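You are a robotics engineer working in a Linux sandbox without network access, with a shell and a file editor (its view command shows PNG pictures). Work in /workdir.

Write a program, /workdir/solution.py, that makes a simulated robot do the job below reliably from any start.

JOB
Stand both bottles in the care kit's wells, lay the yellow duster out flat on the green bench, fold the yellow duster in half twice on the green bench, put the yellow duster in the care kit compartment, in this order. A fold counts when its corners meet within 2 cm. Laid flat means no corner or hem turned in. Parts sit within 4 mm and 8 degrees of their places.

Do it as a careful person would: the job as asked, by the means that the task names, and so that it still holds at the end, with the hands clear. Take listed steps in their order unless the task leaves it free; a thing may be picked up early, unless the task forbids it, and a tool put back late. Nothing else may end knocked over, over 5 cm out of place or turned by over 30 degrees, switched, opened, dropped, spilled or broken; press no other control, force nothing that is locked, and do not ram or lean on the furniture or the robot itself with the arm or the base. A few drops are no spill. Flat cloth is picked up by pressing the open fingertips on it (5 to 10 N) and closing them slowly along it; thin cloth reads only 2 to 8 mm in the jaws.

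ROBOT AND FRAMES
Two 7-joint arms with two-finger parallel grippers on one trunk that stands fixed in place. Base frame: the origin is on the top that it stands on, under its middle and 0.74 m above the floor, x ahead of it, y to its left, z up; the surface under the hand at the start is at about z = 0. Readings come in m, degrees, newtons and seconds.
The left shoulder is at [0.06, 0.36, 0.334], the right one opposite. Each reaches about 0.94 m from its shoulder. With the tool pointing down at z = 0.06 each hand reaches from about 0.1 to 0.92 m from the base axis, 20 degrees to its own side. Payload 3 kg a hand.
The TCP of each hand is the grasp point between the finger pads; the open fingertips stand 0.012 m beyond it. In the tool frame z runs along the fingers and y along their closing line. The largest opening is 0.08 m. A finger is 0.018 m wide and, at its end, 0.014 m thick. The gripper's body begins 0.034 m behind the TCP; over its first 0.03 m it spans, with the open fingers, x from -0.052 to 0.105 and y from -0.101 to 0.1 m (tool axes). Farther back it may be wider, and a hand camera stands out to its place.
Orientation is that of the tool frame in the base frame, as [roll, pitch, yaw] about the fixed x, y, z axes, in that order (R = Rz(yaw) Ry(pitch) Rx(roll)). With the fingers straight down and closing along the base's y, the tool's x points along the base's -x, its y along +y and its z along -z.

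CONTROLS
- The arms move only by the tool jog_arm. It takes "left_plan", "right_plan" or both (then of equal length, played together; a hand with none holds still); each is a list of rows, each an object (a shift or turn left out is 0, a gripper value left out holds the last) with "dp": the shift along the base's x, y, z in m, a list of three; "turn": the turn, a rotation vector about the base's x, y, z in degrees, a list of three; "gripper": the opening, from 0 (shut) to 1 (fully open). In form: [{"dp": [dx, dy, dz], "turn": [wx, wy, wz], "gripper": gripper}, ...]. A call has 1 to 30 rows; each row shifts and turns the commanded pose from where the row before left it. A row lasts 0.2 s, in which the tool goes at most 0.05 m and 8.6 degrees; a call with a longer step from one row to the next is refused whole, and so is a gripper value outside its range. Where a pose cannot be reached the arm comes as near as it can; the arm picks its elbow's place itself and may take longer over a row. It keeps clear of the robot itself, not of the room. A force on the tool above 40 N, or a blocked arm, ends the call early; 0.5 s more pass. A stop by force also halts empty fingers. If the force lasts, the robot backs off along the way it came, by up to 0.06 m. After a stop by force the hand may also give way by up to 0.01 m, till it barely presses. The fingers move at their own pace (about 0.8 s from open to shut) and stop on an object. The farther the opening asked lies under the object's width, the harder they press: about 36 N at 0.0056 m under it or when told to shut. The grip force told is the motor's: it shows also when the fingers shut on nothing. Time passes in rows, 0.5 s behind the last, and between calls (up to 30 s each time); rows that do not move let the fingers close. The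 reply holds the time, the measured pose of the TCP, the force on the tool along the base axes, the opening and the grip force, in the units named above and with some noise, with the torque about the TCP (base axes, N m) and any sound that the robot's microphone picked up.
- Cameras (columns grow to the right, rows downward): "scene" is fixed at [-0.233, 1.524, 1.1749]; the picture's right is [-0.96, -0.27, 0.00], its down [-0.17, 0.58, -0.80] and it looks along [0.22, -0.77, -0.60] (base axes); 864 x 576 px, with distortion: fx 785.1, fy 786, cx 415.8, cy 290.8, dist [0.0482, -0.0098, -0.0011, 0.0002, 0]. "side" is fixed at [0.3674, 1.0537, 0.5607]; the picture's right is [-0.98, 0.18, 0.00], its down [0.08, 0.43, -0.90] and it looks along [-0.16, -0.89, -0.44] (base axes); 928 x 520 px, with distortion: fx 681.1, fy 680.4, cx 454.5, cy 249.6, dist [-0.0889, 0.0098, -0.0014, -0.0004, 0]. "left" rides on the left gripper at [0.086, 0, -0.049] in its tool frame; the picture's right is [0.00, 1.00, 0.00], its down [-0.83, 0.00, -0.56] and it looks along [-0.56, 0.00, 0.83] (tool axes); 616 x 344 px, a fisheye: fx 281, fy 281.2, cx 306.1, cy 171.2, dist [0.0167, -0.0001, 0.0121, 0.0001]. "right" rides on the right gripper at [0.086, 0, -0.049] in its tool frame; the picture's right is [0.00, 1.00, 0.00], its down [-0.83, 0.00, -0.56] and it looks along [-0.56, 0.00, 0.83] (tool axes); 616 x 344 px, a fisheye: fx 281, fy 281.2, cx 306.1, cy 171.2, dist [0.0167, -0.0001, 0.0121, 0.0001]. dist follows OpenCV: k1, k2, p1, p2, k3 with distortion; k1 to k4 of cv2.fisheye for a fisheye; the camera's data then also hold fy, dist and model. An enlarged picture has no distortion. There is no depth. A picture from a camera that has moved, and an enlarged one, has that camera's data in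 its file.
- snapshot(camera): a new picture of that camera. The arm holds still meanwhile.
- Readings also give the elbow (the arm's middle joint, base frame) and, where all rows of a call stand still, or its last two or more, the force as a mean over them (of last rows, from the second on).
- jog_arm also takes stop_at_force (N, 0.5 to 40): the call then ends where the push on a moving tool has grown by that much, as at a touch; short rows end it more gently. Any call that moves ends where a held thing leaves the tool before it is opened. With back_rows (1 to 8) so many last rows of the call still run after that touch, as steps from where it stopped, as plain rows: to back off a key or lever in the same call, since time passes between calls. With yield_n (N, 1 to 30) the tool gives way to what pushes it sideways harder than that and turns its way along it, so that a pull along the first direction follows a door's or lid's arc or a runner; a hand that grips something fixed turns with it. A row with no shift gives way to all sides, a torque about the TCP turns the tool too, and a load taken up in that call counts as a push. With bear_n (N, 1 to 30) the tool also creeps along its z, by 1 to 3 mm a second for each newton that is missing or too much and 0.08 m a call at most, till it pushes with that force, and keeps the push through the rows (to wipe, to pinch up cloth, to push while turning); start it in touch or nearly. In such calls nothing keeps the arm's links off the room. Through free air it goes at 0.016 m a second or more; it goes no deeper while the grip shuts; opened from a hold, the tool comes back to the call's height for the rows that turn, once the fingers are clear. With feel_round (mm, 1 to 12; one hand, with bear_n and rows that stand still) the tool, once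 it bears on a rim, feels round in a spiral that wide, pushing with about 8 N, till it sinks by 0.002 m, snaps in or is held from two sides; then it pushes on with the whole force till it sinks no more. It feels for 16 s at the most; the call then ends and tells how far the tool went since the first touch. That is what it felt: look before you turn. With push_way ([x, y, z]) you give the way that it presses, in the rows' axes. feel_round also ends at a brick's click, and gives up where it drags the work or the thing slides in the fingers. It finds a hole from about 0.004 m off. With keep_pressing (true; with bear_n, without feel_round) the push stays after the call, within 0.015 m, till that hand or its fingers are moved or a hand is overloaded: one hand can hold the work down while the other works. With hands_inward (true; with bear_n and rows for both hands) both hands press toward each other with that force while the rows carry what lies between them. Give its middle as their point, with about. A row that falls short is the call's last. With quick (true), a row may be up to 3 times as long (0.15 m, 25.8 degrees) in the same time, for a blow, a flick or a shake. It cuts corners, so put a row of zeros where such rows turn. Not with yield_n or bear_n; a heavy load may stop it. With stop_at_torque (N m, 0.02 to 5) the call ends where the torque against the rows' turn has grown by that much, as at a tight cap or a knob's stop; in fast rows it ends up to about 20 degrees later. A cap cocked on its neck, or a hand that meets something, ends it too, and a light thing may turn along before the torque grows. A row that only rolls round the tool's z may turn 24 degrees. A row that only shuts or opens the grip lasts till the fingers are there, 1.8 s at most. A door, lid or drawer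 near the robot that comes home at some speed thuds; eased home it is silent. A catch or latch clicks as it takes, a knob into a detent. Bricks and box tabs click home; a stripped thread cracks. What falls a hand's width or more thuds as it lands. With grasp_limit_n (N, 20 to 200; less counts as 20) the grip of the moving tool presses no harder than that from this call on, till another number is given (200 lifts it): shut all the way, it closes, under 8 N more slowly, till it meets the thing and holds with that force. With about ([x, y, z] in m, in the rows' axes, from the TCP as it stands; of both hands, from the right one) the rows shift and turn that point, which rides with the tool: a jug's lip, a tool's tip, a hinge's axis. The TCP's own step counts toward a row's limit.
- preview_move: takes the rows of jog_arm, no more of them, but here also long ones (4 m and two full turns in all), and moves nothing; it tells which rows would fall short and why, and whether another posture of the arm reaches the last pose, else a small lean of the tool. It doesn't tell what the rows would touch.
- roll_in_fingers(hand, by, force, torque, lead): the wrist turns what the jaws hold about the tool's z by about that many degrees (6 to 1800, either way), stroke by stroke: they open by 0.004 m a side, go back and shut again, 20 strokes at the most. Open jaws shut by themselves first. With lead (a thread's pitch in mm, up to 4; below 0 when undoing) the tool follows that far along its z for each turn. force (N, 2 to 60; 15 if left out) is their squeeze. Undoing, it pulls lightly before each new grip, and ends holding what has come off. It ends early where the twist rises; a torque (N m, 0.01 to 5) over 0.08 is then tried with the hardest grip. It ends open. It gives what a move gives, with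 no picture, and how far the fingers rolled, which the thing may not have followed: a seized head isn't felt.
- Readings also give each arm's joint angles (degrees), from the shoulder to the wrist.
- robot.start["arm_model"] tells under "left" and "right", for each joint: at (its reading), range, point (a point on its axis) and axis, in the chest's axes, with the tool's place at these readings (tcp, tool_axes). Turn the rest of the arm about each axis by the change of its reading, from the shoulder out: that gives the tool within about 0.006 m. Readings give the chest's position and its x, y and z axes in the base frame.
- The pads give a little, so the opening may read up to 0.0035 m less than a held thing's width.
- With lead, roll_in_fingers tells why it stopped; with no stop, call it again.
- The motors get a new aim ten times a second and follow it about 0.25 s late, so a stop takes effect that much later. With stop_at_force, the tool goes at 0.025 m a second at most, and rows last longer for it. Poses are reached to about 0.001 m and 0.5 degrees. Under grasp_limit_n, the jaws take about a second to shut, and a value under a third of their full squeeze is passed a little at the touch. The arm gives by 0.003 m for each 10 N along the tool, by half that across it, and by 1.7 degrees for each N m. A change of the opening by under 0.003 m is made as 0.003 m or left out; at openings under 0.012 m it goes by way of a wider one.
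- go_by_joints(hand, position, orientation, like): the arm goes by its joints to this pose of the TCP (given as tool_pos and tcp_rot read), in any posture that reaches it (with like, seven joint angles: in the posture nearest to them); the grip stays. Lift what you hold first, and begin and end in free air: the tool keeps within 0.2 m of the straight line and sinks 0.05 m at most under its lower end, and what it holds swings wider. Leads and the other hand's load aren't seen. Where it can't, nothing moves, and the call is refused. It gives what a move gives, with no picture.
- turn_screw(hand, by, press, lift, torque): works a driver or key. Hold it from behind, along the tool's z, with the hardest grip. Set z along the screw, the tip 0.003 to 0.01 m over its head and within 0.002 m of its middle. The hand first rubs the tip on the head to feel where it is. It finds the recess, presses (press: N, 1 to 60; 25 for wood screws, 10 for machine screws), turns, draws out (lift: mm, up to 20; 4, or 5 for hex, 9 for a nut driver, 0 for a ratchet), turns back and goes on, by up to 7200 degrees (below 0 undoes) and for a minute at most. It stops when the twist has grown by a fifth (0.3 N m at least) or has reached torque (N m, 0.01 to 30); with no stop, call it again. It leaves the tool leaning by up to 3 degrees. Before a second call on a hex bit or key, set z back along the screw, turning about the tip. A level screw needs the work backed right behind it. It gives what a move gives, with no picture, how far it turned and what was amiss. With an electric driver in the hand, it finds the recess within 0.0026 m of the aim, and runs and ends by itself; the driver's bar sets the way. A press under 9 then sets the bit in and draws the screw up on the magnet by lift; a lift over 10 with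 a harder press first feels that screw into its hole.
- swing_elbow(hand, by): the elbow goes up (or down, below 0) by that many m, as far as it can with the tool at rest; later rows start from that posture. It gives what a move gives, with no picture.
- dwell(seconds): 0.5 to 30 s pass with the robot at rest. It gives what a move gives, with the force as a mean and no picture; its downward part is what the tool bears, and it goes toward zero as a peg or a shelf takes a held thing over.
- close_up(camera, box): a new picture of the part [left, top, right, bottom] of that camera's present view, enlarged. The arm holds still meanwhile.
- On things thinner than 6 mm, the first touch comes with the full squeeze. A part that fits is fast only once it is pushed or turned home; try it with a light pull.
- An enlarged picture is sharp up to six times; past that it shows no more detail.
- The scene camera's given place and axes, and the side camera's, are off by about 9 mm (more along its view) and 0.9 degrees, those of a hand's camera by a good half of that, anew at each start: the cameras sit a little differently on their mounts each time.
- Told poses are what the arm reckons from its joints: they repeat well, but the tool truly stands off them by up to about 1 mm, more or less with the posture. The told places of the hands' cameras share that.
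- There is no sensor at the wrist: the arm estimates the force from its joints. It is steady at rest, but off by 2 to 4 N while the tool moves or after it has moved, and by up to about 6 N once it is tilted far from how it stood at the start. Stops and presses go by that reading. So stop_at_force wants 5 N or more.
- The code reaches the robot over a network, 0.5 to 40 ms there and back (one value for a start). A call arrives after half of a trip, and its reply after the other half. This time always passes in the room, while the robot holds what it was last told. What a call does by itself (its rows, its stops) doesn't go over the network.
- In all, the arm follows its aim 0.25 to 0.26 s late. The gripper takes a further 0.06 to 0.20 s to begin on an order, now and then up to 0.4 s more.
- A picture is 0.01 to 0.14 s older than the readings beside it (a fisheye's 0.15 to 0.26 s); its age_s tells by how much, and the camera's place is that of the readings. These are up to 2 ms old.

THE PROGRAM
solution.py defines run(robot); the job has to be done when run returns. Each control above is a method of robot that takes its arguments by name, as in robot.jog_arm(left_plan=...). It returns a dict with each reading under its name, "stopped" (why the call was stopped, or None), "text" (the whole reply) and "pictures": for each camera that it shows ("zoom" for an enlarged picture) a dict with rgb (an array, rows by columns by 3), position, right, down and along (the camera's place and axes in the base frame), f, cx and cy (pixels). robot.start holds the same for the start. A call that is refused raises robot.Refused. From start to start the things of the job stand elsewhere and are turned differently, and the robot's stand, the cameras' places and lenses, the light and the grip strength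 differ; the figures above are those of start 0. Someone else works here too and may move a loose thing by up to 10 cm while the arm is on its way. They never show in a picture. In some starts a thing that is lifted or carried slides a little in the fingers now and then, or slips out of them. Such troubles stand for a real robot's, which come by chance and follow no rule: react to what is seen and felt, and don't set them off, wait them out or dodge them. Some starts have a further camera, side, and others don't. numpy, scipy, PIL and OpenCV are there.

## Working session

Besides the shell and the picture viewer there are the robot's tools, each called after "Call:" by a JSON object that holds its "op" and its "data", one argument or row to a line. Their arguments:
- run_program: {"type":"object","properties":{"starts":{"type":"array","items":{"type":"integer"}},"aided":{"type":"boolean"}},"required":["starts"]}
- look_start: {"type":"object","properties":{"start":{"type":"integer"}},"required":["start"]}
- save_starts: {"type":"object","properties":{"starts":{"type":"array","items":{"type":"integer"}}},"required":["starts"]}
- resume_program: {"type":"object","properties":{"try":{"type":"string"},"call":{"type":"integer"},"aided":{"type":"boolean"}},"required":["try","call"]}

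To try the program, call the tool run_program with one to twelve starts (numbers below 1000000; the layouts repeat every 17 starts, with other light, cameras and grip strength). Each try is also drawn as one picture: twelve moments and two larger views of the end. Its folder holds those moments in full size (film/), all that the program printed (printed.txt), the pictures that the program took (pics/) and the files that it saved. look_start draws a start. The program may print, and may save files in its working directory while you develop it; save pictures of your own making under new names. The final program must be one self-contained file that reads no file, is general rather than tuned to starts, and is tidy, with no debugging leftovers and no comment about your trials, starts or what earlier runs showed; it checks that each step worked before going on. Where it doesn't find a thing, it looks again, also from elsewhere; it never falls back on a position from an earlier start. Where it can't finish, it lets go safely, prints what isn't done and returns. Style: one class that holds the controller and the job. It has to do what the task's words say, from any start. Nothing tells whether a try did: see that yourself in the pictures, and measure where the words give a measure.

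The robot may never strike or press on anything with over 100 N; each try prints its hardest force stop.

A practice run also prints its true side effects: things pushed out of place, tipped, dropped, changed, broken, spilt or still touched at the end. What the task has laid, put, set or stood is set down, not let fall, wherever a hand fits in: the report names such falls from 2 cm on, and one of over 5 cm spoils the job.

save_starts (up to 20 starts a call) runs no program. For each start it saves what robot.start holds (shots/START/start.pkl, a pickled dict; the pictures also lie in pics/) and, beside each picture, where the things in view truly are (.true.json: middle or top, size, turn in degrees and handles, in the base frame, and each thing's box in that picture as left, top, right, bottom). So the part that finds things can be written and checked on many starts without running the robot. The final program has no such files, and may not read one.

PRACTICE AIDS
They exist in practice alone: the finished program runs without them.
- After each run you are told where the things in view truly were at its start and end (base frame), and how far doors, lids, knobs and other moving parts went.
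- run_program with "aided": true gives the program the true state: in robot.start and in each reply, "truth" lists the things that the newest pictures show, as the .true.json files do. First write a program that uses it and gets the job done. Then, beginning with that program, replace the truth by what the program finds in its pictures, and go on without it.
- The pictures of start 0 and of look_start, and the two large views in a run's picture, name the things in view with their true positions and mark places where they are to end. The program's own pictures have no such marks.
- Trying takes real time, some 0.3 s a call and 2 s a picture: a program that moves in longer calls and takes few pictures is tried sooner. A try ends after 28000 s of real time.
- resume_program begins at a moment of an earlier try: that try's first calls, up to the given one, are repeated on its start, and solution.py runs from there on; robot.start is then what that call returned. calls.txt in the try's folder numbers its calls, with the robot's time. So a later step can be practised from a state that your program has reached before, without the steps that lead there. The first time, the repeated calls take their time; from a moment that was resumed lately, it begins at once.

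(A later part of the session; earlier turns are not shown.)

```bash
cd /workdir; cat src/30_seeing.py src/40_bottles.py
```

```text
    # ------------------------------------------------------------------ seeing

    def picture(self, hand, target=None, width=360):
        """An enlarged view, so many pixels of the hand's camera wide, around a point if one is given."""
        camera = self.robot.start['pictures'][hand]
        size = np.array(camera['rgb'].shape[1::-1])
        middle = size * [0.5, 0.39]
        if target is not None:
            pose = self.measured(hand)
            rotation = rotation_of(pose)
            middle = pixels_of(dict(camera, place=pose[:3] + rotation.apply(CAMERA_MOUNT),
                                    axes=rotation.apply(CAMERA_AXES).T), target)
        middle = np.clip(middle, [width / 2, 40], size - [width / 2, 40])
        half = np.minimum(width / 2, np.minimum(middle, size - middle))
        box = [int(value) for value in (*(middle - half), *(middle + half))]
        view = self.robot.close_up(camera=hand, box=box)['pictures']['zoom']
        view = self.placed(dict(view, hand=hand), self.camera_error[hand])
        self.add_colours(view)
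        self.hide_fingers(view)
        return view

    @staticmethod
    def placed(view, error):
        """The view with its camera's place and axes corrected by the mounting error."""
        axes = np.array([view['right'], view['down'], view['along']], float).T
        return dict(view, place=np.array(view['position']) + axes @ error[:3],
                    axes=axes @ Rotation.from_rotvec(error[3:]).as_matrix())

    def add_colours(self, view):
        """Adds log redness, blueness and brightness, each measured against the green bench."""
        red, green, blue = np.moveaxis(np.log(blurred(view['rgb'], 0.8) + 4), 2, 0)
        colours = np.dstack([red - green, blue - green, green])
        lit = colours[::3, ::3].reshape(-1, 3)
        lit = lit[(lit[:, 2] > np.log(35)) & (lit[:, 1] < 0.05)]
        known = self.bench_colour.get(view['hand'])
        limit = np.percentile(lit[:, 0], 5) + 0.12 if known is None else known[0] + 0.12
        bench = lit[lit[:, 0] < limit]
        if known is None or len(bench) > 3000:
            self.bench_colour[view['hand']] = np.median(bench, axis=0)
        view['red'], view['blue'], view['light'] = np.moveaxis(colours - self.bench_colour[view['hand']], 2, 0)
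        view['bench'] = (view['red'] < 0.14) & (np.abs(view['blue']) < 0.17) & (view['light'] > -1.2)
        view['yellow'] = (view['blue'] < -0.33) & (view['red'] > 0.15)
        smooth = blurred(view['rgb'], 0.8) / np.exp(self.bench_colour[view['hand']][2])
        view['smooth'] = np.dstack([smooth, np.ones(smooth.shape[:2])]).astype(np.float32)

    def hide_fingers(self, view):
        """Marks the part of a view that the hand's own fingers may cover."""
        pose = self.measured(view['hand'])
        half = self.state[view['hand'] + '_opening'] / 2
        hidden = np.zeros(view['bench'].shape, np.uint8)
        for side in (-1, 1):
            corners = grid([-0.012, 0.012], side * (half + np.array([-0.002, 0.018])), [-0.04, 0.014])
            corners[:, 1] += side * 0.012 * (corners[:, 2] < 0) * (np.abs(corners[:, 1]) > half + 0.01)
            pixels = pixels_of(view, pose[:3] + rotation_of(pose).apply(corners))
            cv2.fillConvexPoly(hidden, cv2.convexHull(np.clip(pixels, -5000, 5000).astype(np.int32)), 1)
        view['hidden'] = hidden > 0
        view['smooth'][view['hidden'], 3] = 0

    def calibrate(self, views):
        """Finds how the hand cameras truly sit, so that the bench's grain agrees between views."""
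        patch, search = 36, 12
        grains = []
        for view in views:
            grain = top_view(view, blurred(view['light'], 0.8), MAP_ORIGIN, MAP_SHAPE, MAP_CELL)
            bench = top_view(view, view['bench'], MAP_ORIGIN, MAP_SHAPE, MAP_CELL) > 0.99
            bench = cv2.erode(bench.astype(np.uint8), disc(4)).astype(np.float32)
            grain = (grain - blurred(grain * bench, 3.5) / np.maximum(blurred(bench, 3.5), 1e-3)) * bench
            grains.append((np.clip(grain, -0.04, 0.04), cv2.blur(bench, (patch, patch), anchor=(0, 0)) > 0.85))
        matches = []
        for a, b in itertools.combinations(range(len(views)), 2):
            pairs = []
            for row, column in np.argwhere((grains[a][1] & grains[b][1])[::14, ::14]) * 14:
                around = grains[b][0][max(row - search, 0):row + patch + search,
                                      max(column - search, 0):column + patch + search]
                if around.shape != (patch + 2 * search,) * 2:
                    continue
                scores = cv2.matchTemplate(around, grains[a][0][row:row + patch, column:column + patch],
                                           cv2.TM_CCOEFF_NORMED)
                peak = peak_of(scores)
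                if peak is not None and scores.max() > 0.33:
                    middle = np.array([row, column]) + (patch - 1) / 2
                    pairs.append([middle, middle + peak - search])
            if len(pairs) > 3:
                points = np.pad(MAP_ORIGIN + MAP_CELL * np.array(pairs), ((0, 0), (0, 0), (0, 1)))
                matches.append([(views[i], pixels_of(views[i], points[:, k])) for k, i in enumerate((a, b))])
        spread = np.tile([0.003] * 3 + [0.005] * 3, 2)

        def misfit(scaled):
            error = dict(zip(HANDS, (scaled * spread).reshape(2, 6)))
            gaps = [np.subtract(*(on_level(self.placed(view, error[view['hand']]), pixels, 0.0)
                                  for view, pixels in match)).ravel() for match in matches]
            return np.concatenate([*gaps, scaled * 0.001])

        scaled = np.zeros(12)
        for tolerance in (0.004, 0.001):
            scaled = least_squares(misfit, scaled, loss='cauchy', f_scale=tolerance, diff_step=1e-3).x
        self.camera_error = dict(zip(HANDS, (scaled * spread).reshape(2, 6)))
        return [self.placed(view, self.camera_error[view['hand']]) for view in views]

    def kit_outline(self, cell):
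        """The kit and a margin around it, as a polygon on the map in cells of this size."""
        outline = self.on_kit(SQUARE * (KIT_HALF + 0.02))
        return np.rint((outline - MAP_ORIGIN) / cell)[:, ::-1].astype(np.int32)

    def map_bench(self, views):
        """Adds the bench that these views show to the map of free room."""
        for view in views:
            seen = top_view(view, view['bench'], MAP_ORIGIN, MAP_SHAPE, MAP_CELL) > 0.5
            self.free |= cv2.morphologyEx(seen.astype(np.uint8), cv2.MORPH_OPEN, disc(3)) > 0
        _, parts, stats, _ = cv2.connectedComponentsWithStats(self.free.astype(np.uint8))
        bench = parts == 1 + np.argmax(stats[1:, cv2.CC_STAT_AREA])
        self.walls = (MAP_ORIGIN[0] + MAP_CELL * np.flatnonzero(bench.sum(axis=1) > 40)[-1] - 0.008,
                      MAP_ORIGIN[1] + MAP_CELL * np.flatnonzero(bench.sum(axis=0) > 40)[0] + 0.008)
        free = (bench & ~self.overhang).astype(np.uint8)
        if self.kit is not None:
            cv2.fillPoly(free, [self.kit_outline(MAP_CELL)], 1)
        for place, _ in self.bottles.values():
            cv2.circle(free, np.rint((place - MAP_ORIGIN) / MAP_CELL)[::-1].astype(int).tolist(), 25, 1, -1)
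        cloth = max((self.cloth_mask(view, MAP_CELL) for view in views), key=np.sum)
        self.free |= cv2.dilate(cloth, disc(3)) > 0
        free = cv2.morphologyEx(free | cv2.dilate(cloth, disc(3)), cv2.MORPH_CLOSE, disc(4))
        self.room = cv2.distanceTransform(free, cv2.DIST_L2, 5) * MAP_CELL

    def map_overhangs(self, views):
        """Marks the brush's red handle, which juts out over bench that is seen to be free."""
        votes = sum(top_view(view, view['red'] > 0.66, MAP_ORIGIN, MAP_SHAPE, MAP_CELL, HANDLE_HEIGHT) for view in views)
        votes[:round((self.walls[0] - 0.13 - MAP_ORIGIN[0]) / MAP_CELL)] = 0
        self.overhang = cv2.dilate((votes > 2.5).astype(np.uint8), disc(2)) > 0

    def cloth_mask(self, view, cell):
        """The duster's silhouette on the map, in cells of this size."""
        shape = np.rint(np.array(MAP_SHAPE) * MAP_CELL / cell).astype(int)
        yellow = top_view(view, view['yellow'], MAP_ORIGIN, shape, cell, 0.002) > 0.5
        bench = top_view(view, view['bench'], MAP_ORIGIN, shape, cell, 0.002) > 0.5
        if self.kit is not None:
            bench = cv2.fillPoly(bench.astype(np.uint8), [self.kit_outline(cell)], 1)
        count, parts, stats, _ = cv2.connectedComponentsWithStats(yellow.astype(np.uint8))
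        mask = np.zeros(shape, np.uint8)
        for part in 1 + np.argsort(-stats[1:, cv2.CC_STAT_AREA])[:min(count - 1, 4)]:
            piece = (parts == part).astype(np.uint8)
            rim = cv2.dilate(piece, disc(round(0.01 / cell))) > cv2.dilate(piece, disc(round(0.004 / cell)))
            if piece.sum() * cell ** 2 > 0.004 and bench[rim].mean() > 0.4:
                outlines, _ = cv2.findContours(piece, cv2.RETR_EXTERNAL, cv2.CHAIN_APPROX_NONE)
                return cv2.drawContours(mask, outlines, -1, 1, -1)
        return mask

    def find_kit(self, views):
        """The kit's (x, y, yaw) from its red floor and its outline, or None."""
        floor = np.max([top_view(view, (view['red'] > 0.66) & (view['blue'] > -0.02), MAP_ORIGIN, MAP_SHAPE,
                                 MAP_CELL, KIT_FLOOR) for view in views], axis=0) > 0.5
        floor = cv2.morphologyEx(floor.astype(np.uint8), cv2.MORPH_OPEN, disc(17))
        outlines, _ = cv2.findContours(floor, cv2.RETR_EXTERNAL, cv2.CHAIN_APPROX_NONE)
        if not outlines:
            return None
        middle, size, angle = cv2.minAreaRect(max(outlines, key=cv2.contourArea))
        if not all(0.16 < side * MAP_CELL < 0.23 for side in size):
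            return None
        middle = MAP_ORIGIN + MAP_CELL * np.array(middle[::-1])
        block = grid(np.linspace(0.115, 0.155, 4), np.linspace(-0.09, 0.09, 12))

        def wood(yaw):
            points = raised(middle + turned(block, yaw), KIT_TOP)
            return sum(sampled(view, ((view['red'] > 0.28) & (view['light'] < 0.3)).astype(np.float32), points).sum()
                       for view in views)

        yaw = max(-angle + np.arange(0, 360, 90), key=wood)
        views = sorted(views, key=lambda view: np.linalg.norm(view['place'][:2] - middle))[:4]
        return self.fit_kit(views, [*(middle - turned(COMPARTMENT_MIDDLE, yaw)), wrapped(yaw)], 0.003)[0]

    @staticmethod
    def fit_kit(views, start, step):
        """Moves the kit's model onto the edges in these views."""
        ring = np.array([heading(angle) for angle in range(0, 360, 15)])
        outlines = []
        for view in views:
            camera = turned(view['place'][:2] - start[:2], -start[2])
            points = [raised(bottle['well'] + ring * (bottle['radius'] + 0.001), KIT_TOP) for bottle in BOTTLES.values()]
            normals = [ring, ring]
            for normal in np.array([[1, 0], [0, 1], [-1, 0], [0, -1]]):
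                line = (normal + np.outer(np.linspace(-0.9, 0.9, 16), across(normal))) * KIT_HALF
                points.append(raised(line, KIT_TOP if camera @ normal < np.abs(normal) @ KIT_HALF else 0.0))
                normals.append(np.tile(normal, (16, 1)))
            outlines.append((np.concatenate(points), raised(turned(np.concatenate(normals), start[2]), 0.0)))

        def score(candidates, gap):
            total = 0
            for view, (points, normals) in zip(views, outlines):
                places = np.array([kit[:2] + turned(points[:, :2], kit[2]) for kit in candidates])
                total = total + edge_strength(view, raised(places, points[:, 2]), normals, gap)
            return total / len(views)

        return climbed(score, start, (step, step, step * 400))

    @staticmethod
    def bottle_likeness(view, bottle, places, floor):
        """How well (0 to 1) the colours in a view fit this bottle standing at each place."""
        neutral = (view['red'] > 0.05) & (view['red'] < 0.45) & (view['blue'] > -0.12) & ~view['hidden']
        toward = view['place'][:2] - places
        toward /= np.linalg.norm(toward, axis=1, keepdims=True) + 1e-9

        def mean_of(image, radius, z, angles):
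            points = np.stack([places + radius * turned(toward, angle) for angle in angles], axis=1)
            return sampled(view, image.astype(np.float32), raised(points, floor + z)).mean(axis=1)

        cap = (0.006, bottle['height'] - 0.002, range(0, 360, 60))
        shoulder = (0.7 * bottle['radius'] + 0.3 * CAP_RADIUS, bottle['height'] - CAP_HEIGHT - 0.7 * SHOULDER_HEIGHT,
                    range(-75, 76, 30))
        likeness = mean_of(neutral, *cap) * mean_of(neutral if bottle['white'] else view['yellow'], *shoulder)
        cap_light = mean_of(view['light'], *cap)
        if not bottle['white']:
            return likeness * (cap_light < 0.4)
        return (likeness * mean_of(view['light'] > 0.15, *shoulder)
                * np.clip((mean_of(view['light'], *shoulder) - cap_light) / 0.4, 0, 1))

    def find_bottle(self, views, name, near=None, floor=0.0):
        """Where this bottle stands, or None; near limits the search to the reach of a nudge."""
        bottle = BOTTLES[name]
        if near is None:
            places = grid(np.arange(0.1, self.walls[0], 0.003), np.arange(self.walls[1], 0.15, 0.003))
        else:
            places = near + grid(*[np.arange(-0.13, 0.13, 0.002)] * 2)
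        likeness = np.array([self.bottle_likeness(view, bottle, places, floor) for view in views])
        best = np.argmax(likeness.sum(axis=0))
        witnesses = [view for view, like in zip(views, likeness[:, best]) if like > 0.5]
        if len(witnesses) < min(2, len(views)):
            return None
        return self.fit_bottle(witnesses, bottle, places[best], floor)[0]

    @staticmethod
    def fit_bottle(views, bottle, start, floor):
        """Moves a standing bottle's model onto the edges in these views."""
        outlines = []
        top, radius = bottle['height'], bottle['radius']
        for view in views:
            toward = view['place'][:2] - start
            points, normals = [], []
            for size, low, high in ((radius, 0.03, top - CAP_HEIGHT - SHOULDER_HEIGHT), (CAP_RADIUS, top - CAP_HEIGHT, top)):
                tangent = np.degrees(np.arccos(min(size / np.linalg.norm(toward), 1)))
                for side, z in itertools.product((-1, 1), np.linspace(low, high, 10)):
                    normals.append(heading(bearing(toward) + side * tangent))
                    points.append([*(size * normals[-1]), floor + z])
            for size, z, facing in ((CAP_RADIUS, top - 0.0005, 180), (CAP_RADIUS, top - CAP_HEIGHT, 0),
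                                    (radius, bottle['label'][1], 0)):
                for angle in np.linspace(-70, 70, 14):
                    normals.append(heading(bearing(toward) + facing + angle))
                    points.append([*(size * normals[-1]), floor + z])
            outlines.append((np.array(points), raised(normals, 0.0)))

        def score(candidates, gap):
            return np.mean([edge_strength(view, raised(candidates, 0.0)[:, None] + points, normals, gap)
                            for view, (points, normals) in zip(views, outlines)], axis=0)

        return climbed(score, start, (0.0015, 0.0015))

    def survey(self):
        """Looks over the bench from several poses with both hands, calibrates, and finds the things."""
        views = []
        for x, y, z, yaw, pitch, roll in ((0.42, 0.33, 0.4, 0, 15, 0), (0.45, 0.22, 0.33, -65, 25, 0),
                                          (0.4, 0.36, 0.3, 35, 5, 0), (0.44, 0.2, 0.36, 0, 18, 12)):
            self.move({hand: pose_of((x, side * y), z, side * yaw, pitch, side * roll) for hand, side in SIDE.items()},
                      {'rows': 1})
            views += [self.picture(hand) for hand in HANDS]
        views = self.calibrate(views)
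        self.map_bench(views)
        self.map_overhangs(views)
        self.kit = self.find_kit(views)
        for name in BOTTLES:
            place = self.find_bottle(views, name)
            if place is not None:
                self.bottles[name] = (place, 0.0)
        self.map_bench(views)

    def look_at(self, hand, target, distance=0.3, yaw=None, width=300, clear=True):
        """Takes a picture of a point from about that far, from a pose that is free and close by."""
        options = grid(np.arange(-180, 181, 15), [5, 15, 26, 36, 46], [-20, 0, 20], [distance, distance * 1.12])
        poses = np.column_stack([np.zeros((len(options), 3)), options[:, :3], np.full(len(options), FULL_OPENING)])
        sight = np.array([-np.sin(np.radians(28)), 0, np.cos(np.radians(28))])
        poses[:, :3] = target - rotation_of(poses).apply(CAMERA_MOUNT + options[:, 3:] * sight)
        aside = {OTHER[hand]: self.resting(OTHER[hand])} if clear else {}
        cost = (np.abs(poses[:, 3] - (self.aim[hand][3] if yaw is None else yaw)) / (90 if yaw is None else 30)
                + np.hypot(poses[:, 4] - 26, poses[:, 5]) / 20 + options[:, 3] / distance
                + 300 * np.maximum(0.012 - self.pair_margins({hand: poses, **aside}), 0))
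        self.travel({hand: poses[np.argmin(cost)], **aside})
        return self.picture(hand, target, width)

    # ------------------------------------------------------------------ bottles

    def plan_bottle(self, name):
        """The hand, and its poses at the bottle's cap and in the well, for carrying it upright."""
        bottle, (place, floor) = BOTTLES[name], self.bottles[name]
        well, grip = self.on_kit(bottle['well']), bottle['height'] - 0.004
        others, self.bottles = self.bottles, {key: spot for key, spot in self.bottles.items() if key != name}
        yaws, plans = np.arange(-180.0, 181.0, 10.0), []
        for hand, pitch in itertools.product(HANDS, range(-40, 65, 10)):
            picks = np.array([pose_of(place, floor + grip, yaw, pitch, opening=0.06) for yaw in yaws])
            drops = np.array([pose_of(well, KIT_FLOOR + grip, yaw, pitch, opening=0.04) for yaw in yaws])
            lacks = [np.maximum(0.011 - np.min([self.margins(hand, stage) for stage in (
                poses, changed(poses, z=poses[0, 2] + 0.04), drawn_back(poses, 0.05))], axis=0), 0)
                for poses in (picks, drops)]
            cost = (300 * np.add.outer(*lacks) + np.abs(np.subtract.outer(yaws, yaws)) / 150
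                    + np.abs(yaws - self.aim[hand][3])[:, None] / 200 + abs(pitch) / (40 if pitch > 0 else 25)
                    + (1.5 if hand == LEFT else 0))
            pick, drop = np.unravel_index(np.argmin(cost), cost.shape)
            plans.append((cost.min(), hand, picks[pick], drops[drop]))
        self.bottles = others
        return min(plans, key=lambda plan: plan[0])[1:]

    def take_bottle(self, name):
        """Grips the bottle by its cap. Returns the hand and its pose in the well, or None."""
        hand, pick, drop = self.plan_bottle(name)
        self.travel({hand: changed(drawn_back(pick, 0.05), opening=FULL_OPENING), OTHER[hand]: self.resting(OTHER[hand])})
        place, floor = self.bottles.pop(name)
        seen = self.find_bottle([self.picture(hand, pick[:3] - [0, 0, 0.03], 260)], name, place, floor)
        if seen is None:
            return None
        if np.linalg.norm(seen - place) > 0.015:
            self.bottles[name] = (seen, floor)
            return None
        pick = changed(pick, xy=seen)
        if self.move({hand: drawn_back(pick, 0.035)}, {hand: pick, 'step': 0.02}, {'rows': 1}):
            self.move({hand: changed(pick, opening=0.03)}, {hand: changed(pick, opening=0.0)}, {'rows': 1})
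        if self.holds_cap(hand):
            return hand, drop
        self.let_go(hand, 0.06)
        return None

    def holds_cap(self, hand):
        return abs(self.state[hand + '_opening'] - 2 * CAP_RADIUS) < 0.005 and self.aim[hand][6] == 0

    def let_go(self, hand, opening):
        """Opens the jaws where they are and draws the hand back."""
        self.load.pop(hand, None)
        pose = changed(self.aim[hand], opening=opening)
        self.move({hand: pose}, {hand: drawn_back(pose, 0.05), 'step': 0.025}, {'rows': 1})

    def set_in_well(self, hand, name, drop):
        """Carries the held bottle low to its well and eases it in."""
        bottle, seated = BOTTLES[name], drop[2]
        self.load[hand] = np.array([[0, 0, -depth, bottle['radius']]
                                    for depth in (0.03, 0.055, bottle['height'] - bottle['radius'] - 0.006)])
        over = changed(drop, z=seated + KIT_TOP - KIT_FLOOR + 0.008, opening=0.0)
        aside = changed(over, xy=over[:2] + (0.035 + 0.0004 * max(over[4], 0)) * heading(over[3]))
        if self.margins(hand, aside)[0] < 0:
            aside = over
        self.travel({hand: aside}, over[2], step=0.03)
        view = self.picture(hand, raised(over[:2], KIT_TOP), 320)
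        self.kit, score = self.fit_kit([view], self.kit, 0.001)
        log('kit', self.kit, score, 'aside', aside[:2] - over[:2])
        over = changed(over, xy=self.on_kit(bottle['well']))
        self.move({hand: over}, {'rows': 1})
        self.move({hand: changed(over, z=seated - 0.002)}, step=0.005, stop_at_force=6)
        log('RES first', name, self.aim[hand][2] - seated, over)
        if self.aim[hand][2] > seated + 0.012:
            self.move({hand: self.aim[hand], 'rows': 2}, bear_n=10, feel_round=4, push_way=[0, 0, -1])
            log('RES felt', name, self.aim[hand][2] - seated, self.aim[hand][:2] - over[:2])

    def look_for_bottle(self, name, near):
        """Looks for a bottle from above where it last was, then from elsewhere."""
        views = []
        for target, yaw in ((near, None), (near, 60), (self.kit[:2], 0), ((0.42, -0.15), 0)):
            views.append(self.look_at(RIGHT, raised(target, 0.05), 0.33, yaw, 360))
            place = self.find_bottle(views[-2:], name, near if len(views) < 3 else None)
            if place is not None:
                self.bottles[name] = (place, 0.0)
                return
        raise Trouble('the ' + name + ' is not to be seen standing')

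    def stow_bottle(self, name):
        """Stands a bottle in its well, and sees that it stands there."""
        bottle, last = BOTTLES[name], np.array([0.45, -0.3])
        for _ in range(6):
            if name not in self.bottles:
                self.look_for_bottle(name, last)
            last = self.bottles[name][0]
            held = self.take_bottle(name)
            if not held:
                continue
            hand, drop = held
            try:
                self.set_in_well(hand, name, drop)
            except Trouble:
                if self.holds_cap(hand):
                    raise
            last = self.aim[hand][:2]
            self.let_go(hand, 0.04)
            well = self.on_kit(bottle['well'])
            if np.linalg.norm(last - well) < 0.02:
                view = self.picture(hand, raised(well, 0.07), 260)
                place = self.find_bottle([view], name, well, KIT_FLOOR)
                log('RES check', name, None if place is None else place - well)
                if place is not None and np.linalg.norm(place - well) < 0.007:
                    self.bottles[name] = (well, KIT_FLOOR)
                    return
        raise Trouble('the ' + name + ' is not in its well')
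```

```bash
cd /workdir; cat src/50_duster.py src/60_cloth.py src/70_fold.py
```

```text
    # ------------------------------------------------------------------ seeing the duster

    def see_duster(self):
        """The duster's outline as seen from above; looks again, also from elsewhere, if it isn't seen whole."""
        targets = [self.duster_place, self.duster_place, (0.38, 0.3), (0.38, -0.1), self.kit[:2], (0.3, 0.1)]
        for attempt in range(8):
            target = np.array(targets[attempt % len(targets)])
            hand = LEFT if target[1] > -0.08 else RIGHT
            view = self.look_at(hand, raised(target, 0.0), 0.46 + 0.03 * min(attempt, 2), 0, 310 + 16 * min(attempt, 2))
            mask = self.cloth_mask(view, 0.001)
            if not mask.any():
                continue
            outline = max(cv2.findContours(mask, cv2.RETR_EXTERNAL, cv2.CHAIN_APPROX_NONE)[0], key=len)
            outline = MAP_ORIGIN + 0.001 * outline[:, 0, ::-1]
            self.duster_place = middle = (outline.min(axis=0) + outline.max(axis=0)) / 2
            beyond = outline + 0.006 * (outline - middle) / np.linalg.norm(outline - middle, axis=1, keepdims=True)
            if sampled(view, view['smooth'], raised(beyond, 0.0))[:, 3].min() > 0.5:
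                self.map_bench([view])
                self.duster = self.described(view, outline)
                return self.duster
            targets.insert(attempt + 1, middle)
        raise Trouble('the duster is not to be seen')

    @staticmethod
    def described(view, outline):
        """Area, middle and convex corners of an outline, which runs anticlockwise with points 2 mm apart."""
        area = cv2.contourArea(outline.astype(np.float32), True)
        outline = outline if area > 0 else outline[::-1]
        outline = np.mean([np.roll(outline, shift, axis=0) for shift in (-1, 0, 1)], axis=0)
        length = np.cumsum(np.linalg.norm(outline - np.roll(outline, 1, axis=0), axis=1))
        steps = np.arange(0, length[-1], 0.002)
        outline = np.column_stack([np.interp(steps, length, column, period=length[-1]) for column in outline.T])
        count = len(outline)
        before, after = (np.roll(outline, shift, axis=0) - outline for shift in (8, -8))
        angles = (np.degrees(np.arctan2(*before.T[::-1]) - np.arctan2(*after.T[::-1]))) % 360
        corners = []
        for index in np.flatnonzero((angles < 135) & (angles <= np.min(
                [np.roll(angles, shift) for shift in range(-7, 8)], axis=0))):
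            lines, runs = [], []
            for way in (1, -1):
                points = outline[(index + way * np.arange(3, count // 2)) % count]
                run = 8
                while run < min(len(points), 160):
                    off = (points[:run] - points[0]) @ across(unit(points[run] - points[0]))
                    bend = unit(points[run] - points[run - 5]) @ unit(points[run - 5] - points[max(run - 25, 0)])
                    if np.abs(off).max() > 0.002 + 0.00008 * run or bend < 0.8:
                        break
                    run += 1
                near = points[:int(np.clip(run - 3, 6, 25))]
                direction = np.linalg.svd(near - near.mean(axis=0))[2][0]
                lines.append((near.mean(axis=0), direction * np.sign(direction @ (near[-1] - near[0]))))
                runs.append(points[max(run - 3, 0)])
            (first, along), (second, back) = lines
            angle = (bearing(back) - bearing(along)) % 360
            point = outline[index]
            if 30 < angle < 150:
                point = first + along * ((second - first) @ across(back)) / (along @ across(back))
            blunt = np.linalg.norm(outline - point, axis=1).min()
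            corners.append(dict(tip=outline[index], point=point if blunt < 0.012 else outline[index], blunt=blunt,
                                angle=angle, sides=(along, back), ends=runs,
                                inward=unit(unit(before[index]) + unit(after[index]))))
        shading = np.linalg.norm(blurred(view['smooth'][..., :3], 0.5) - blurred(view['smooth'][..., :3], 2.5), axis=2)
        shading = (shading / np.linalg.norm(view['smooth'][..., :3], axis=2).clip(0.05)).astype(np.float32)
        for corner in corners:
            patch = corner['point'] + grid(*[np.arange(0.007, 0.045, 0.001)] * 2) @ np.array(corner['sides'])
            corner['rough'] = np.percentile(sampled(view, shading, raised(patch, 0.002)), 97)
            corner['runs'] = [np.linalg.norm(end - corner['point']) for end in corner['ends']]
        frame = cv2.boxPoints(cv2.minAreaRect(outline.astype(np.float32))).astype(float)
        frame = frame if cv2.contourArea(frame.astype(np.float32), True) > 0 else frame[::-1]
        size = np.sort(np.linalg.norm(frame[:2] - frame[1:3], axis=1))
        return dict(outline=outline, area=abs(area) / DUSTER ** 2, corners=corners, view=view, frame=frame, size=size,
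                    fill=abs(area) / size.prod(), middle=frame.mean(axis=0))

    @staticmethod
    def corner_in(view, point, outward):
        """Where the corner that is expected at a point lies; its two edges face these outward directions."""
        steps = np.arange(-0.055, 0.04, 0.001) + 0.0005
        places = raised(point + grid(steps, steps) @ outward, 0.002)
        cloth = sampled(view, view['yellow'].astype(np.float32), places).reshape(len(steps), -1)
        seen = sampled(view, view['smooth'], places)[:, 3].reshape(cloth.shape) > 0.5
        edges = np.zeros(2)
        for axis in (0, 1, 0, 1):
            band = (steps > edges[1 - axis] - 0.04) & (steps < edges[1 - axis] - 0.008)
            lines, known = (np.moveaxis(image, axis, 1)[band] for image in (cloth, seen))
            if not band.any():
                return None
            edges[axis] = np.median(steps[-1] - 0.001 * ((lines < 0.5) & known).sum(axis=1))
        return point + edges @ outward if np.abs(edges).max() < 0.03 else None

    def corners_seen(self, expected, forward):
        """{hand: corner} of the hem that faces forward, each seen by its hand; None if one isn't there."""
        middle, corners = np.mean(list(expected.values()), axis=0), {}
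        for hand, point in expected.items():
            aside = across(forward) * np.sign(across(forward) @ (point - middle))
            corners[hand] = self.corner_in(self.picture(hand, raised(point, 0.0), 240), point, np.array([forward, aside]))
        log('RES seen', {h: None if c is None else c - expected[h] for h, c in corners.items()})
        return None if any(corner is None for corner in corners.values()) else corners

    # ------------------------------------------------------------------ handling the duster

    def ground_room(self, points):
        """How far points on the bench are from anything that stands on it."""
        cells = np.clip(np.rint((points - MAP_ORIGIN) / MAP_CELL).astype(int), 0, np.array(MAP_SHAPE) - 1)
        off_kit = np.maximum(np.abs(turned(points - self.kit[:2], -self.kit[2])) - KIT_HALF, 0)
        return np.minimum(self.room[cells[..., 0], cells[..., 1]], np.linalg.norm(off_kit, axis=-1))

    def place_for(self, size, wish):
        """The middle of a free patch of bench of this size (along x and y), close to the wished one."""
        middles = grid(np.arange(0.3, 0.5, 0.01), np.arange(-0.1, 0.3, 0.01))
        patch = grid(*(np.linspace(-length / 2, length / 2, 12) for length in size))
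        room = self.ground_room(middles[:, None] + patch).min(axis=1)
        return middles[np.argmin(np.linalg.norm(middles - wish, axis=1) + 5 * np.maximum(0.085 - room, 0))]

    def touch_height(self, pose):
        """The TCP's height when the fingertips touch the bare bench, or the kit's floor."""
        inside = np.all(np.abs(turned(pose[:2] - self.kit[:2], -self.kit[2])) < KIT_HALF)
        return 0.012 * np.cos(np.radians(pose[4])) + 0.007 * abs(np.sin(np.radians(pose[4]))) + KIT_FLOOR * inside

    def above(self, poses, height):
        """These poses with the fingertips at a height over the ground."""
        return {hand: changed(pose, z=self.touch_height(pose) + height) for hand, pose in poses.items()}

    def holds_cloth(self, hand):
        return self.aim[hand][6] == 0 and self.state[hand + '_opening'] > 0.0008

    def hover(self, poses):
        """Brings hands to these poses; a hand without one goes to rest."""
        self.travel({hand: poses.get(hand, self.resting(hand)) for hand in HANDS}, 0.13)

    def press(self, poses, clear, depth):
        """Lowers each hand from a clear height till it meets the cloth, and presses it in by depth."""
        self.move(self.above(poses, clear))
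        near, floor = self.above(poses, min(clear, 0.008)), self.above(poses, 0.0003)
        for hand in poses:
            self.move({hand: near[hand], 'step': 0.005}, {hand: floor[hand], 'step': 0.002}, stop_at_force=7)
        log('touch', {h: round(self.measured(h)[2] - self.touch_height(poses[h]), 4) for h in poses})
        pressed = {hand: changed(pose, z=max(self.measured(hand)[2] - depth, pose[2])) for hand, pose in floor.items()}
        self.move(pressed)
        return pressed

    def pinch(self, poses, clear):
        """Presses the open fingertips on the cloth and closes them. Returns whether all hands hold it."""
        empty = dict(poses)
        for attempt in range(3):
            pressed = self.press(empty, clear, 0.003)
            self.pinch_width.update({hand: pose[6] for hand, pose in empty.items()})
            for _ in range(3):
                if self.move(*shut([pressed]), {'rows': 1}):
                    break
                pressed = {hand: changed(pose, z=pose[2] + 0.001) for hand, pose in pressed.items()}
            log('RES pinch', attempt, {h: (self.state[h + '_opening'], self.state[h + '_finger_force'], empty[h][[0, 1, 3, 4, 6]]) for h in empty})
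            empty = {hand: pose for hand, pose in empty.items() if not self.holds_cloth(hand)}
            if not empty:
                return True
            self.move(*shut([self.above(empty, clear)]))
            for hand, pose in empty.items():
                inward = heading(pose[3] + 90)
                empty[hand] = changed(pose, xy=pose[:2] + 0.006 * inward * np.sign(inward @ (self.duster_place - pose[:2])),
                                      opening=pose[6] + 0.012)
            self.move(self.above(empty, clear), {'rows': 2})
        return False

    @staticmethod
    def landing(end, forward, below, held, drag):
        """The last three points of a path that lays a pinched hem of so many layers on so many others.

        A flap hangs under the jaws. A step back on the way down lays it forward, and a low drag takes up the slack.
        """
        low = 0.0148 + LAYER * (below + held)
        return [raised(end - forward * back, z) for back, z in ((drag - 0.009, low + 0.015), (drag, low), (0, low))]

    def set_down(self, legs, forward):
        """Goes through the legs of a landing; the leading fingers then wipe the pinched pleat out forward."""
        legs = [{hand: changed(pose, z=pose[2] + self.touch_height(pose) - 0.012) for hand, pose in leg.items()}
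                for leg in shut(legs)]
        if not self.move({**legs[0], 'step': 0.02}, {'rows': 1}, *legs[1:], step=0.008):
            return
        self.peek('dragged', forward)
        pressed = self.press(legs[-1], min(pose[2] - self.touch_height(pose) for pose in legs[-1].values()), 0.002)
        widths = {hand: self.pinch_width[hand] + 0.002 for hand in pressed}
        self.move(*({hand: changed(pose, xy=pose[:2] + forward * widths[hand] * share / 2, opening=widths[hand] * share)
                     for hand, pose in pressed.items()} for share in (1 / 3, 2 / 3, 1)), {'rows': 2})
        self.peek('opened', forward)
        self.move({hand: changed(self.aim[hand], z=0.08) for hand in pressed})

    def drop_cloth(self):
        """Lowers whatever cloth is held to the bench, opens the jaws and lifts the hands."""
        hands = [hand for hand in HANDS if self.aim[hand][6] == 0 or self.aim[hand][2] < 0.08]
        if hands:
            low, high = self.leaned({hand: [changed(self.aim[hand], z=z) for z in (0.024, 0.1)] for hand in hands})
            self.move(low)
            self.move(*({hand: changed(pose, opening=0.04) for hand, pose in leg.items()} for leg in (low, high)))

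    @staticmethod
    def carry_tracks(poses, turn, path, apart):
        """Tracks that lift the cloth at these poses, turn it, and take the middle of the hands along a path."""
        centre = np.mean([pose[:2] for pose in poses], axis=0)
        top = path[0][2]
        stops = [(centre + (path[0][:2] - centre) * share, z, share, None)
                 for share, z in ((0, 0.014), (0, 0.1), (0.33, 0.7 * top), (0.66, top), (1, top))]
        stops += [(point[:2], point[2], 1, apart) for point in path[1:]]
        return [np.array([changed(pose, z=z, yaw=pose[3] + turn * share, xy=xy + turned(
            pose[:2] - centre if width is None else unit(pose[:2] - centre) * width / 2, turn * share))
            for xy, z, share, width in stops]) for pose in poses]

    @staticmethod
    def trailing_path(end, forward, length):
        """The path on which cloth of this hanging length is trailed out behind the hands."""
        return [raised(end - forward * (length + 0.06) * back, z) for back, z in (
            (1, length + 0.07), (0.9, length + 0.02), (0.52, length / 2 + 0.02), (0.21, 0.065))]

    # ------------------------------------------------------------------ laying the duster flat

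    def tip_spot(self, duster, tip):
        """A pinch across a tip of the outline: its pose, and by how much its yaw may differ."""
        outline = duster['outline']
        inward = unit(outline[np.linalg.norm(outline - tip, axis=1) < 0.05].mean(axis=0) - tip)
        return pose_of(tip + 0.018 * inward, 0.014, bearing(inward), opening=0.05), 35

    @staticmethod
    def corner_spot(point, along, inward, aside=FINGER_HALF + 0.001, width=PINCH):
        """A pinch in a corner, for carrying the hem that runs along from it."""
        return pose_of(point + (PINCH_INSET + width / 2) * inward + aside * along, 0.014,
                       bearing(inward) - 90, opening=width), 0

    def hang_out(self, spot):
        """Lifts the duster by one spot and trails it out along y, which brings a corner to its far end."""
        pose, play = spot
        middle = self.place_for((0.16, 0.46), (0.4, 0.16))
        paths = [self.trailing_path(middle + 0.23 * forward, forward, 0.38) + [raised(middle + 0.23 * forward, 0.024)]
                 for forward in np.array([[0, 1], [0, -1]])]
        ways = [(0, self.carry_tracks([pose], 0, path, None), [play]) for path in paths]
        cost, _, legs = self.plan_tracks(ways)
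        if cost > 14:
            return False
        self.note('hang', legs[0], cost)
        self.hover(legs[1])
        if self.pinch(legs[0], 0.03):
            self.move(*shut(legs[1:]))
            self.duster_place = middle
        self.drop_cloth()
        return True

    def spread(self, spots, inward, what):
        """Lifts the duster by two spots, stretches it between the hands and trails it out on the bench."""
        poses, plays = zip(*spots)
        line = poses[0][:2] - poses[1][:2]
        widest, length = (0.39, 0.21) if inward is None else (0.285, 0.26)
        apart = max(min(np.linalg.norm(line) + 0.05, widest), np.linalg.norm(line))
        ways, courses = [], []
        for angle, side in itertools.product(range(0, 360, 180 if inward is None else 90), (1, -1)):
            turn, forward = wrapped(angle + 90 * side - bearing(line)), heading(angle)
            if abs(turn) < 120 and (inward is None or turned(inward, turn) @ forward < 0):
                middle = self.place_for(np.abs(forward) * (length + 0.05) + np.abs(across(forward)) * (apart + 0.02), (0.39, 0.06))
                end = middle + forward * (length / 2 - 0.02)
                path = self.trailing_path(end, forward, length) + self.landing(end, forward, 0, 1, 0.03)
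                ways.append((abs(turn) / 90, self.carry_tracks(poses, turn, path, apart), plays))
                courses.append((middle, forward))
        cost, index, legs = self.plan_tracks(ways)
        log('  option', what, round(cost, 2))
        if cost > 14:
            return False
        self.note(what, legs[0], cost)
        self.hover(legs[1])
        if self.pinch(legs[0], 0.012) and self.move(*shut(legs[1:5])):
            self.duster_place, forward = courses[index]
            self.raise_elbows()
            legs = self.stretched(shut(legs[5:]), widest + 0.03)
            if self.move(*legs[:-2], step=0.035) and inward is not None:
                self.set_down(legs[-3:], forward)
        self.drop_cloth()
        return True

    def stretched(self, legs, widest):
        """Draws the hands apart till the cloth is taut. Returns the legs with the hands that far apart."""
        line = self.aim[LEFT][:2] - self.aim[RIGHT][:2]
        wider = unit(line) * np.clip((widest - np.linalg.norm(line)) / 2, 0.003, 0.05)
        self.move({hand: changed(self.aim[hand], xy=self.aim[hand][:2] + SIDE[hand] * wider) for hand in HANDS},
                  step=0.003, stop_at_force=6)
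        apart = np.linalg.norm(self.aim[LEFT][:2] - self.aim[RIGHT][:2]) - 0.004
        log('RES stretch', round(np.linalg.norm(line), 3), round(apart, 3), self.state['left_wrist_force'], self.state['right_wrist_force'])
        return self.leaned({hand: [changed(leg[hand], xy=(leg[LEFT][:2] + leg[RIGHT][:2] + SIDE[hand] * apart * unit(line)) / 2)
                                   for leg in legs] for hand in HANDS})

    @staticmethod
    def merit(corner):
        """How much (up to 1) a corner of the outline looks like one of the duster's own, lying smooth."""
        return (1 - abs(corner['angle'] - 90) / 40 - corner['blunt'] / 0.012 - corner['rough'] / 0.08
                - max(0, 0.05 - min(corner['runs'])) / 0.05)

    def hem_options(self, duster):
        """(merit, two spots, direction into the cloth) of the hems by which the duster can be lifted."""
        options, outline = [], duster['outline']
        for corner, side in itertools.product(duster['corners'], (0, 1)):
            if self.merit(corner) < 0 or corner['runs'][side] < 0.1:
                continue
            along = unit(corner['ends'][side] - corner['point'])
            inward = across(along) * (1, -1)[side]
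            offsets = outline - corner['point']
            reach = np.where(np.abs(offsets @ inward) < 0.025 + 0.12 * offsets @ along, offsets @ along, 0)
            end, length = outline[np.argmax(reach)], reach.max()
            if not 0.2 < length < 0.335:
                continue
            spot = self.corner_spot(corner['point'], along, corner['sides'][1 - side])
            mate = min(duster['corners'], key=lambda other: np.linalg.norm(other['point'] - end))
            if np.linalg.norm(mate['point'] - end) < 0.03 and self.merit(mate) > 0 and length > 0.27:
                options.append((1 + self.merit(corner) + self.merit(mate),
                                [spot, self.corner_spot(mate['point'], -along, mate['sides'][side])], inward, 'corners'))
            else:
                options.append((self.merit(corner) - abs(length - 0.29) / 0.1, [spot, self.tip_spot(duster, end)], inward, 'hem'))
        if duster['area'] > 0.72:
            nearest = [outline[np.argmin(np.linalg.norm(outline - point, axis=1))] for point in duster['frame']]
            missing = np.linalg.norm(nearest - duster['frame'], axis=1)
            for one, other in ((0, 1), (1, 2), (2, 3), (3, 0)):
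                along = unit(duster['frame'][other] - duster['frame'][one])
                spots = [self.corner_spot(nearest[index], way * along, across(along)) for index, way in ((one, 1), (other, -1))]
                options.append((1.1 - (missing[one] + missing[other]) / 0.05, spots, across(along), 'frame'))
        return options

    def is_flat(self, duster):
        """Whether the outline is a full square with four sharp corners."""
        missing = [np.linalg.norm(duster['outline'] - point, axis=1).min() for point in duster['frame']]
        log('flat?', duster['size'], round(duster['fill'], 3), np.array(missing))
        return duster['size'][0] > 0.275 and np.ptp(duster['size']) < 0.014 and duster['fill'] > 0.94 and max(missing) < 0.014

    def lay_flat(self):
        """Lifts the duster and trails it out, by ever better spots, till it lies flat."""
        best, stalled, hung = 0.0, 0, False
        for _ in range(30):
            duster = self.see_duster()
            if self.is_flat(duster):
                return duster
            best, stalled = (duster['area'], 0) if duster['area'] > min(best + 0.04, 0.75) else (best, stalled + 1)
            outline = duster['outline'][::2]
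            apart = np.linalg.norm(outline[:, None] - outline, axis=2)
            tips = [self.tip_spot(duster, outline[index]) for index in np.unravel_index(np.argmax(apart), apart.shape)]
            options = sorted(self.hem_options(duster), key=lambda option: self.chance.normal(-option[0], 0.1))[:4]
            if hung and apart.max() > 0.25:
                options.append((0, tips, None, 'tips'))
            hung = stalled > 2 or not any(self.spread(*option[1:]) for option in options)
            if hung:
                spots = [self.tip_spot(duster, point) for point in self.chance.choice(outline, 6)]
                spots = spots if stalled > 1 else sorted(tips, key=lambda spot: -spot[0][1]) + spots
                any(self.hang_out(spot) for spot in spots)
                best = 0.0
        raise Trouble('the duster does not lie flat')

    # ------------------------------------------------------------------ folding the duster

    def lay_down(self, legs, forward):
        """Trails doubled cloth down along the legs, and tips the pinched crease forward out of the jaws."""
        self.glance('hanging')
        if self.move(*legs[:2], step=0.02):
            self.glance('touching')
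        if self.move(*legs[2:], {'rows': 1}, step=0.02):
            self.glance('laid')
            poses = {hand: self.aim[hand] for hand in legs[-1]}
            self.move(*({hand: changed(pose, xy=pose[:2] + forward * ahead, opening=opening) for hand, pose in poses.items()}
                        for ahead, opening in ((0.008, 0.02), (0.018, 0.04), (0.028, 0.056))), {'rows': 2},
                      {**{hand: changed(pose, xy=pose[:2] + forward * 0.04, z=pose[2] + 0.003, opening=0.056) for hand, pose in poses.items()}, 'step': 0.01})
            self.glance('opened')
        self.drop_cloth()

    @staticmethod
    def gliding_path(end, forward, length, ground):
        """A path on which cloth that hangs this long touches the ground on the move and is drawn out."""
        travel = 1.25 * length + 0.05
        return [raised(end - forward * back, 0.012 + z) for back, z in (
            (travel, length + 0.05), (travel, length + 0.02 + ground), (travel - 0.04, length - 0.01 + ground),
            (0.42 * travel, length / 2 + ground), (0.025, ground + 0.012), (0, ground + 0.004))]

    def fold(self, duster, layers):
        """Lifts the duster along its middle, so that its halves hang side by side, and lays them down as one."""
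        frame, ways, courses = duster['frame'], [], []
        width, bias = self.V['w'][layers - 1], self.V['bias'][layers - 1]
        for turns in range(4):
            corners = np.roll(frame, turns, axis=0)
            ends = (corners[0] + corners[1]) / 2, (corners[2] + corners[3]) / 2
            ahead, length = unit(corners[1] - corners[0]), np.linalg.norm(corners[1] - corners[0])
            crease = ends[1] - ends[0]
            if length < np.linalg.norm(crease) - 0.05:
                continue
            inset = unit(crease) * self.V['inset'][layers - 1]
            points = [ends[0] + inset, ends[1] - inset] if self.V['hands'][layers - 1] == 2 else [np.mean(ends, axis=0)]
            poses = [pose_of(point - bias * ahead, 0.014, bearing(ahead) - 90, opening=width) for point in points]
            for angle in range(0, 360, 90):
                forward, turn = heading(angle), wrapped(angle - bearing(ahead))
                if abs(turn) < 120:
                    size = np.abs(forward) * (length / 2 + 0.06) + np.abs(across(forward)) * np.linalg.norm(crease)
                    middle = self.place_for(size, (0.4, 0.04))
                    hanging = (length - width) / 2
                    path = self.gliding_path(middle + forward * (length / 4 - width / 2), forward, hanging, 2 * layers * LAYER)
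                    apart = np.linalg.norm(points[0] - points[-1]) if len(points) > 1 else None
                    ways.append((abs(turn) / 60, self.carry_tracks(poses, turn, path, apart), [0] * len(poses)))
                    courses.append((middle, forward))
        cost, index, legs = self.plan_tracks(ways)
        self.note('fold', legs[0], cost)
        self.hover(legs[1])
        if self.pinch(legs[0], 0.016) and self.glance('pinched') is None and self.move(*shut(legs[1:3]), step=self.V['lift']) and self.glance('lifted') is None and self.move(*shut(legs[3:5]), step=0.025):
            self.glance('up')
            self.duster_place, forward = courses[index]
            if len(legs[0]) > 1:
                self.lay_down(self.stretched(shut(legs[5:]), np.linalg.norm(self.aim[LEFT][:2] - self.aim[RIGHT][:2]) + 0.02), forward)
            else:
                self.lay_down(shut(legs[5:]), forward)
        self.drop_cloth()
        return forward

    # ------------------------------------------------------------------ putting the duster away

    def put_away(self, duster, toward):
        """Lifts the folded duster by its last crease, which faces this way, and trails it into the compartment."""
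        frame, middle, ways, courses = duster['frame'], self.on_kit(COMPARTMENT_MIDDLE), [], []
        width, inset = self.V['w'][2], self.V['inset'][2]
        edge = max((frame + np.roll(frame, 1, axis=0)) / 2, key=lambda point: point @ toward)
        inward, half = unit(duster['middle'] - edge), np.linalg.norm(duster['middle'] - edge)
        pose = pose_of(edge + (inset + width / 2) * inward, 0.014, bearing(inward) - 90, opening=width)
        for angle in self.kit[2] + np.array([0, 90, 180, 270]):
            forward, turn = heading(angle), wrapped(angle - bearing(-inward))
            end, hang = middle + forward * (half - inset - width + 0.005), 2 * half - inset - width + 0.008
            path = [raised(end - forward * back, z) for back, z in (
                (hang, hang + 0.17), (hang + 0.01, hang + 0.03), (hang / 2, hang / 2 + 0.035))]
            path += self.landing(end, forward, 0, 4, 0.015)
            ways.append((abs(turn) / 200, self.carry_tracks([pose], turn, path, None), [0]))
            courses.append(forward)
        cost, index, legs = self.plan_tracks(ways)
        forward = courses[index]
        self.note('away', legs[0], cost)
        self.hover(legs[1])
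        if self.pinch(legs[0], 0.025) and self.move(*shut(legs[1:3]), step=0.02):
            self.glance('lifted')
            self.move(*shut(legs[3:6]), step=0.03)
            self.duster_place = middle
            self.glance('over')
            if self.move(*shut(legs[6:-3]), step=0.02):
                self.set_down(legs[-3:], forward)
        self.drop_cloth()
```

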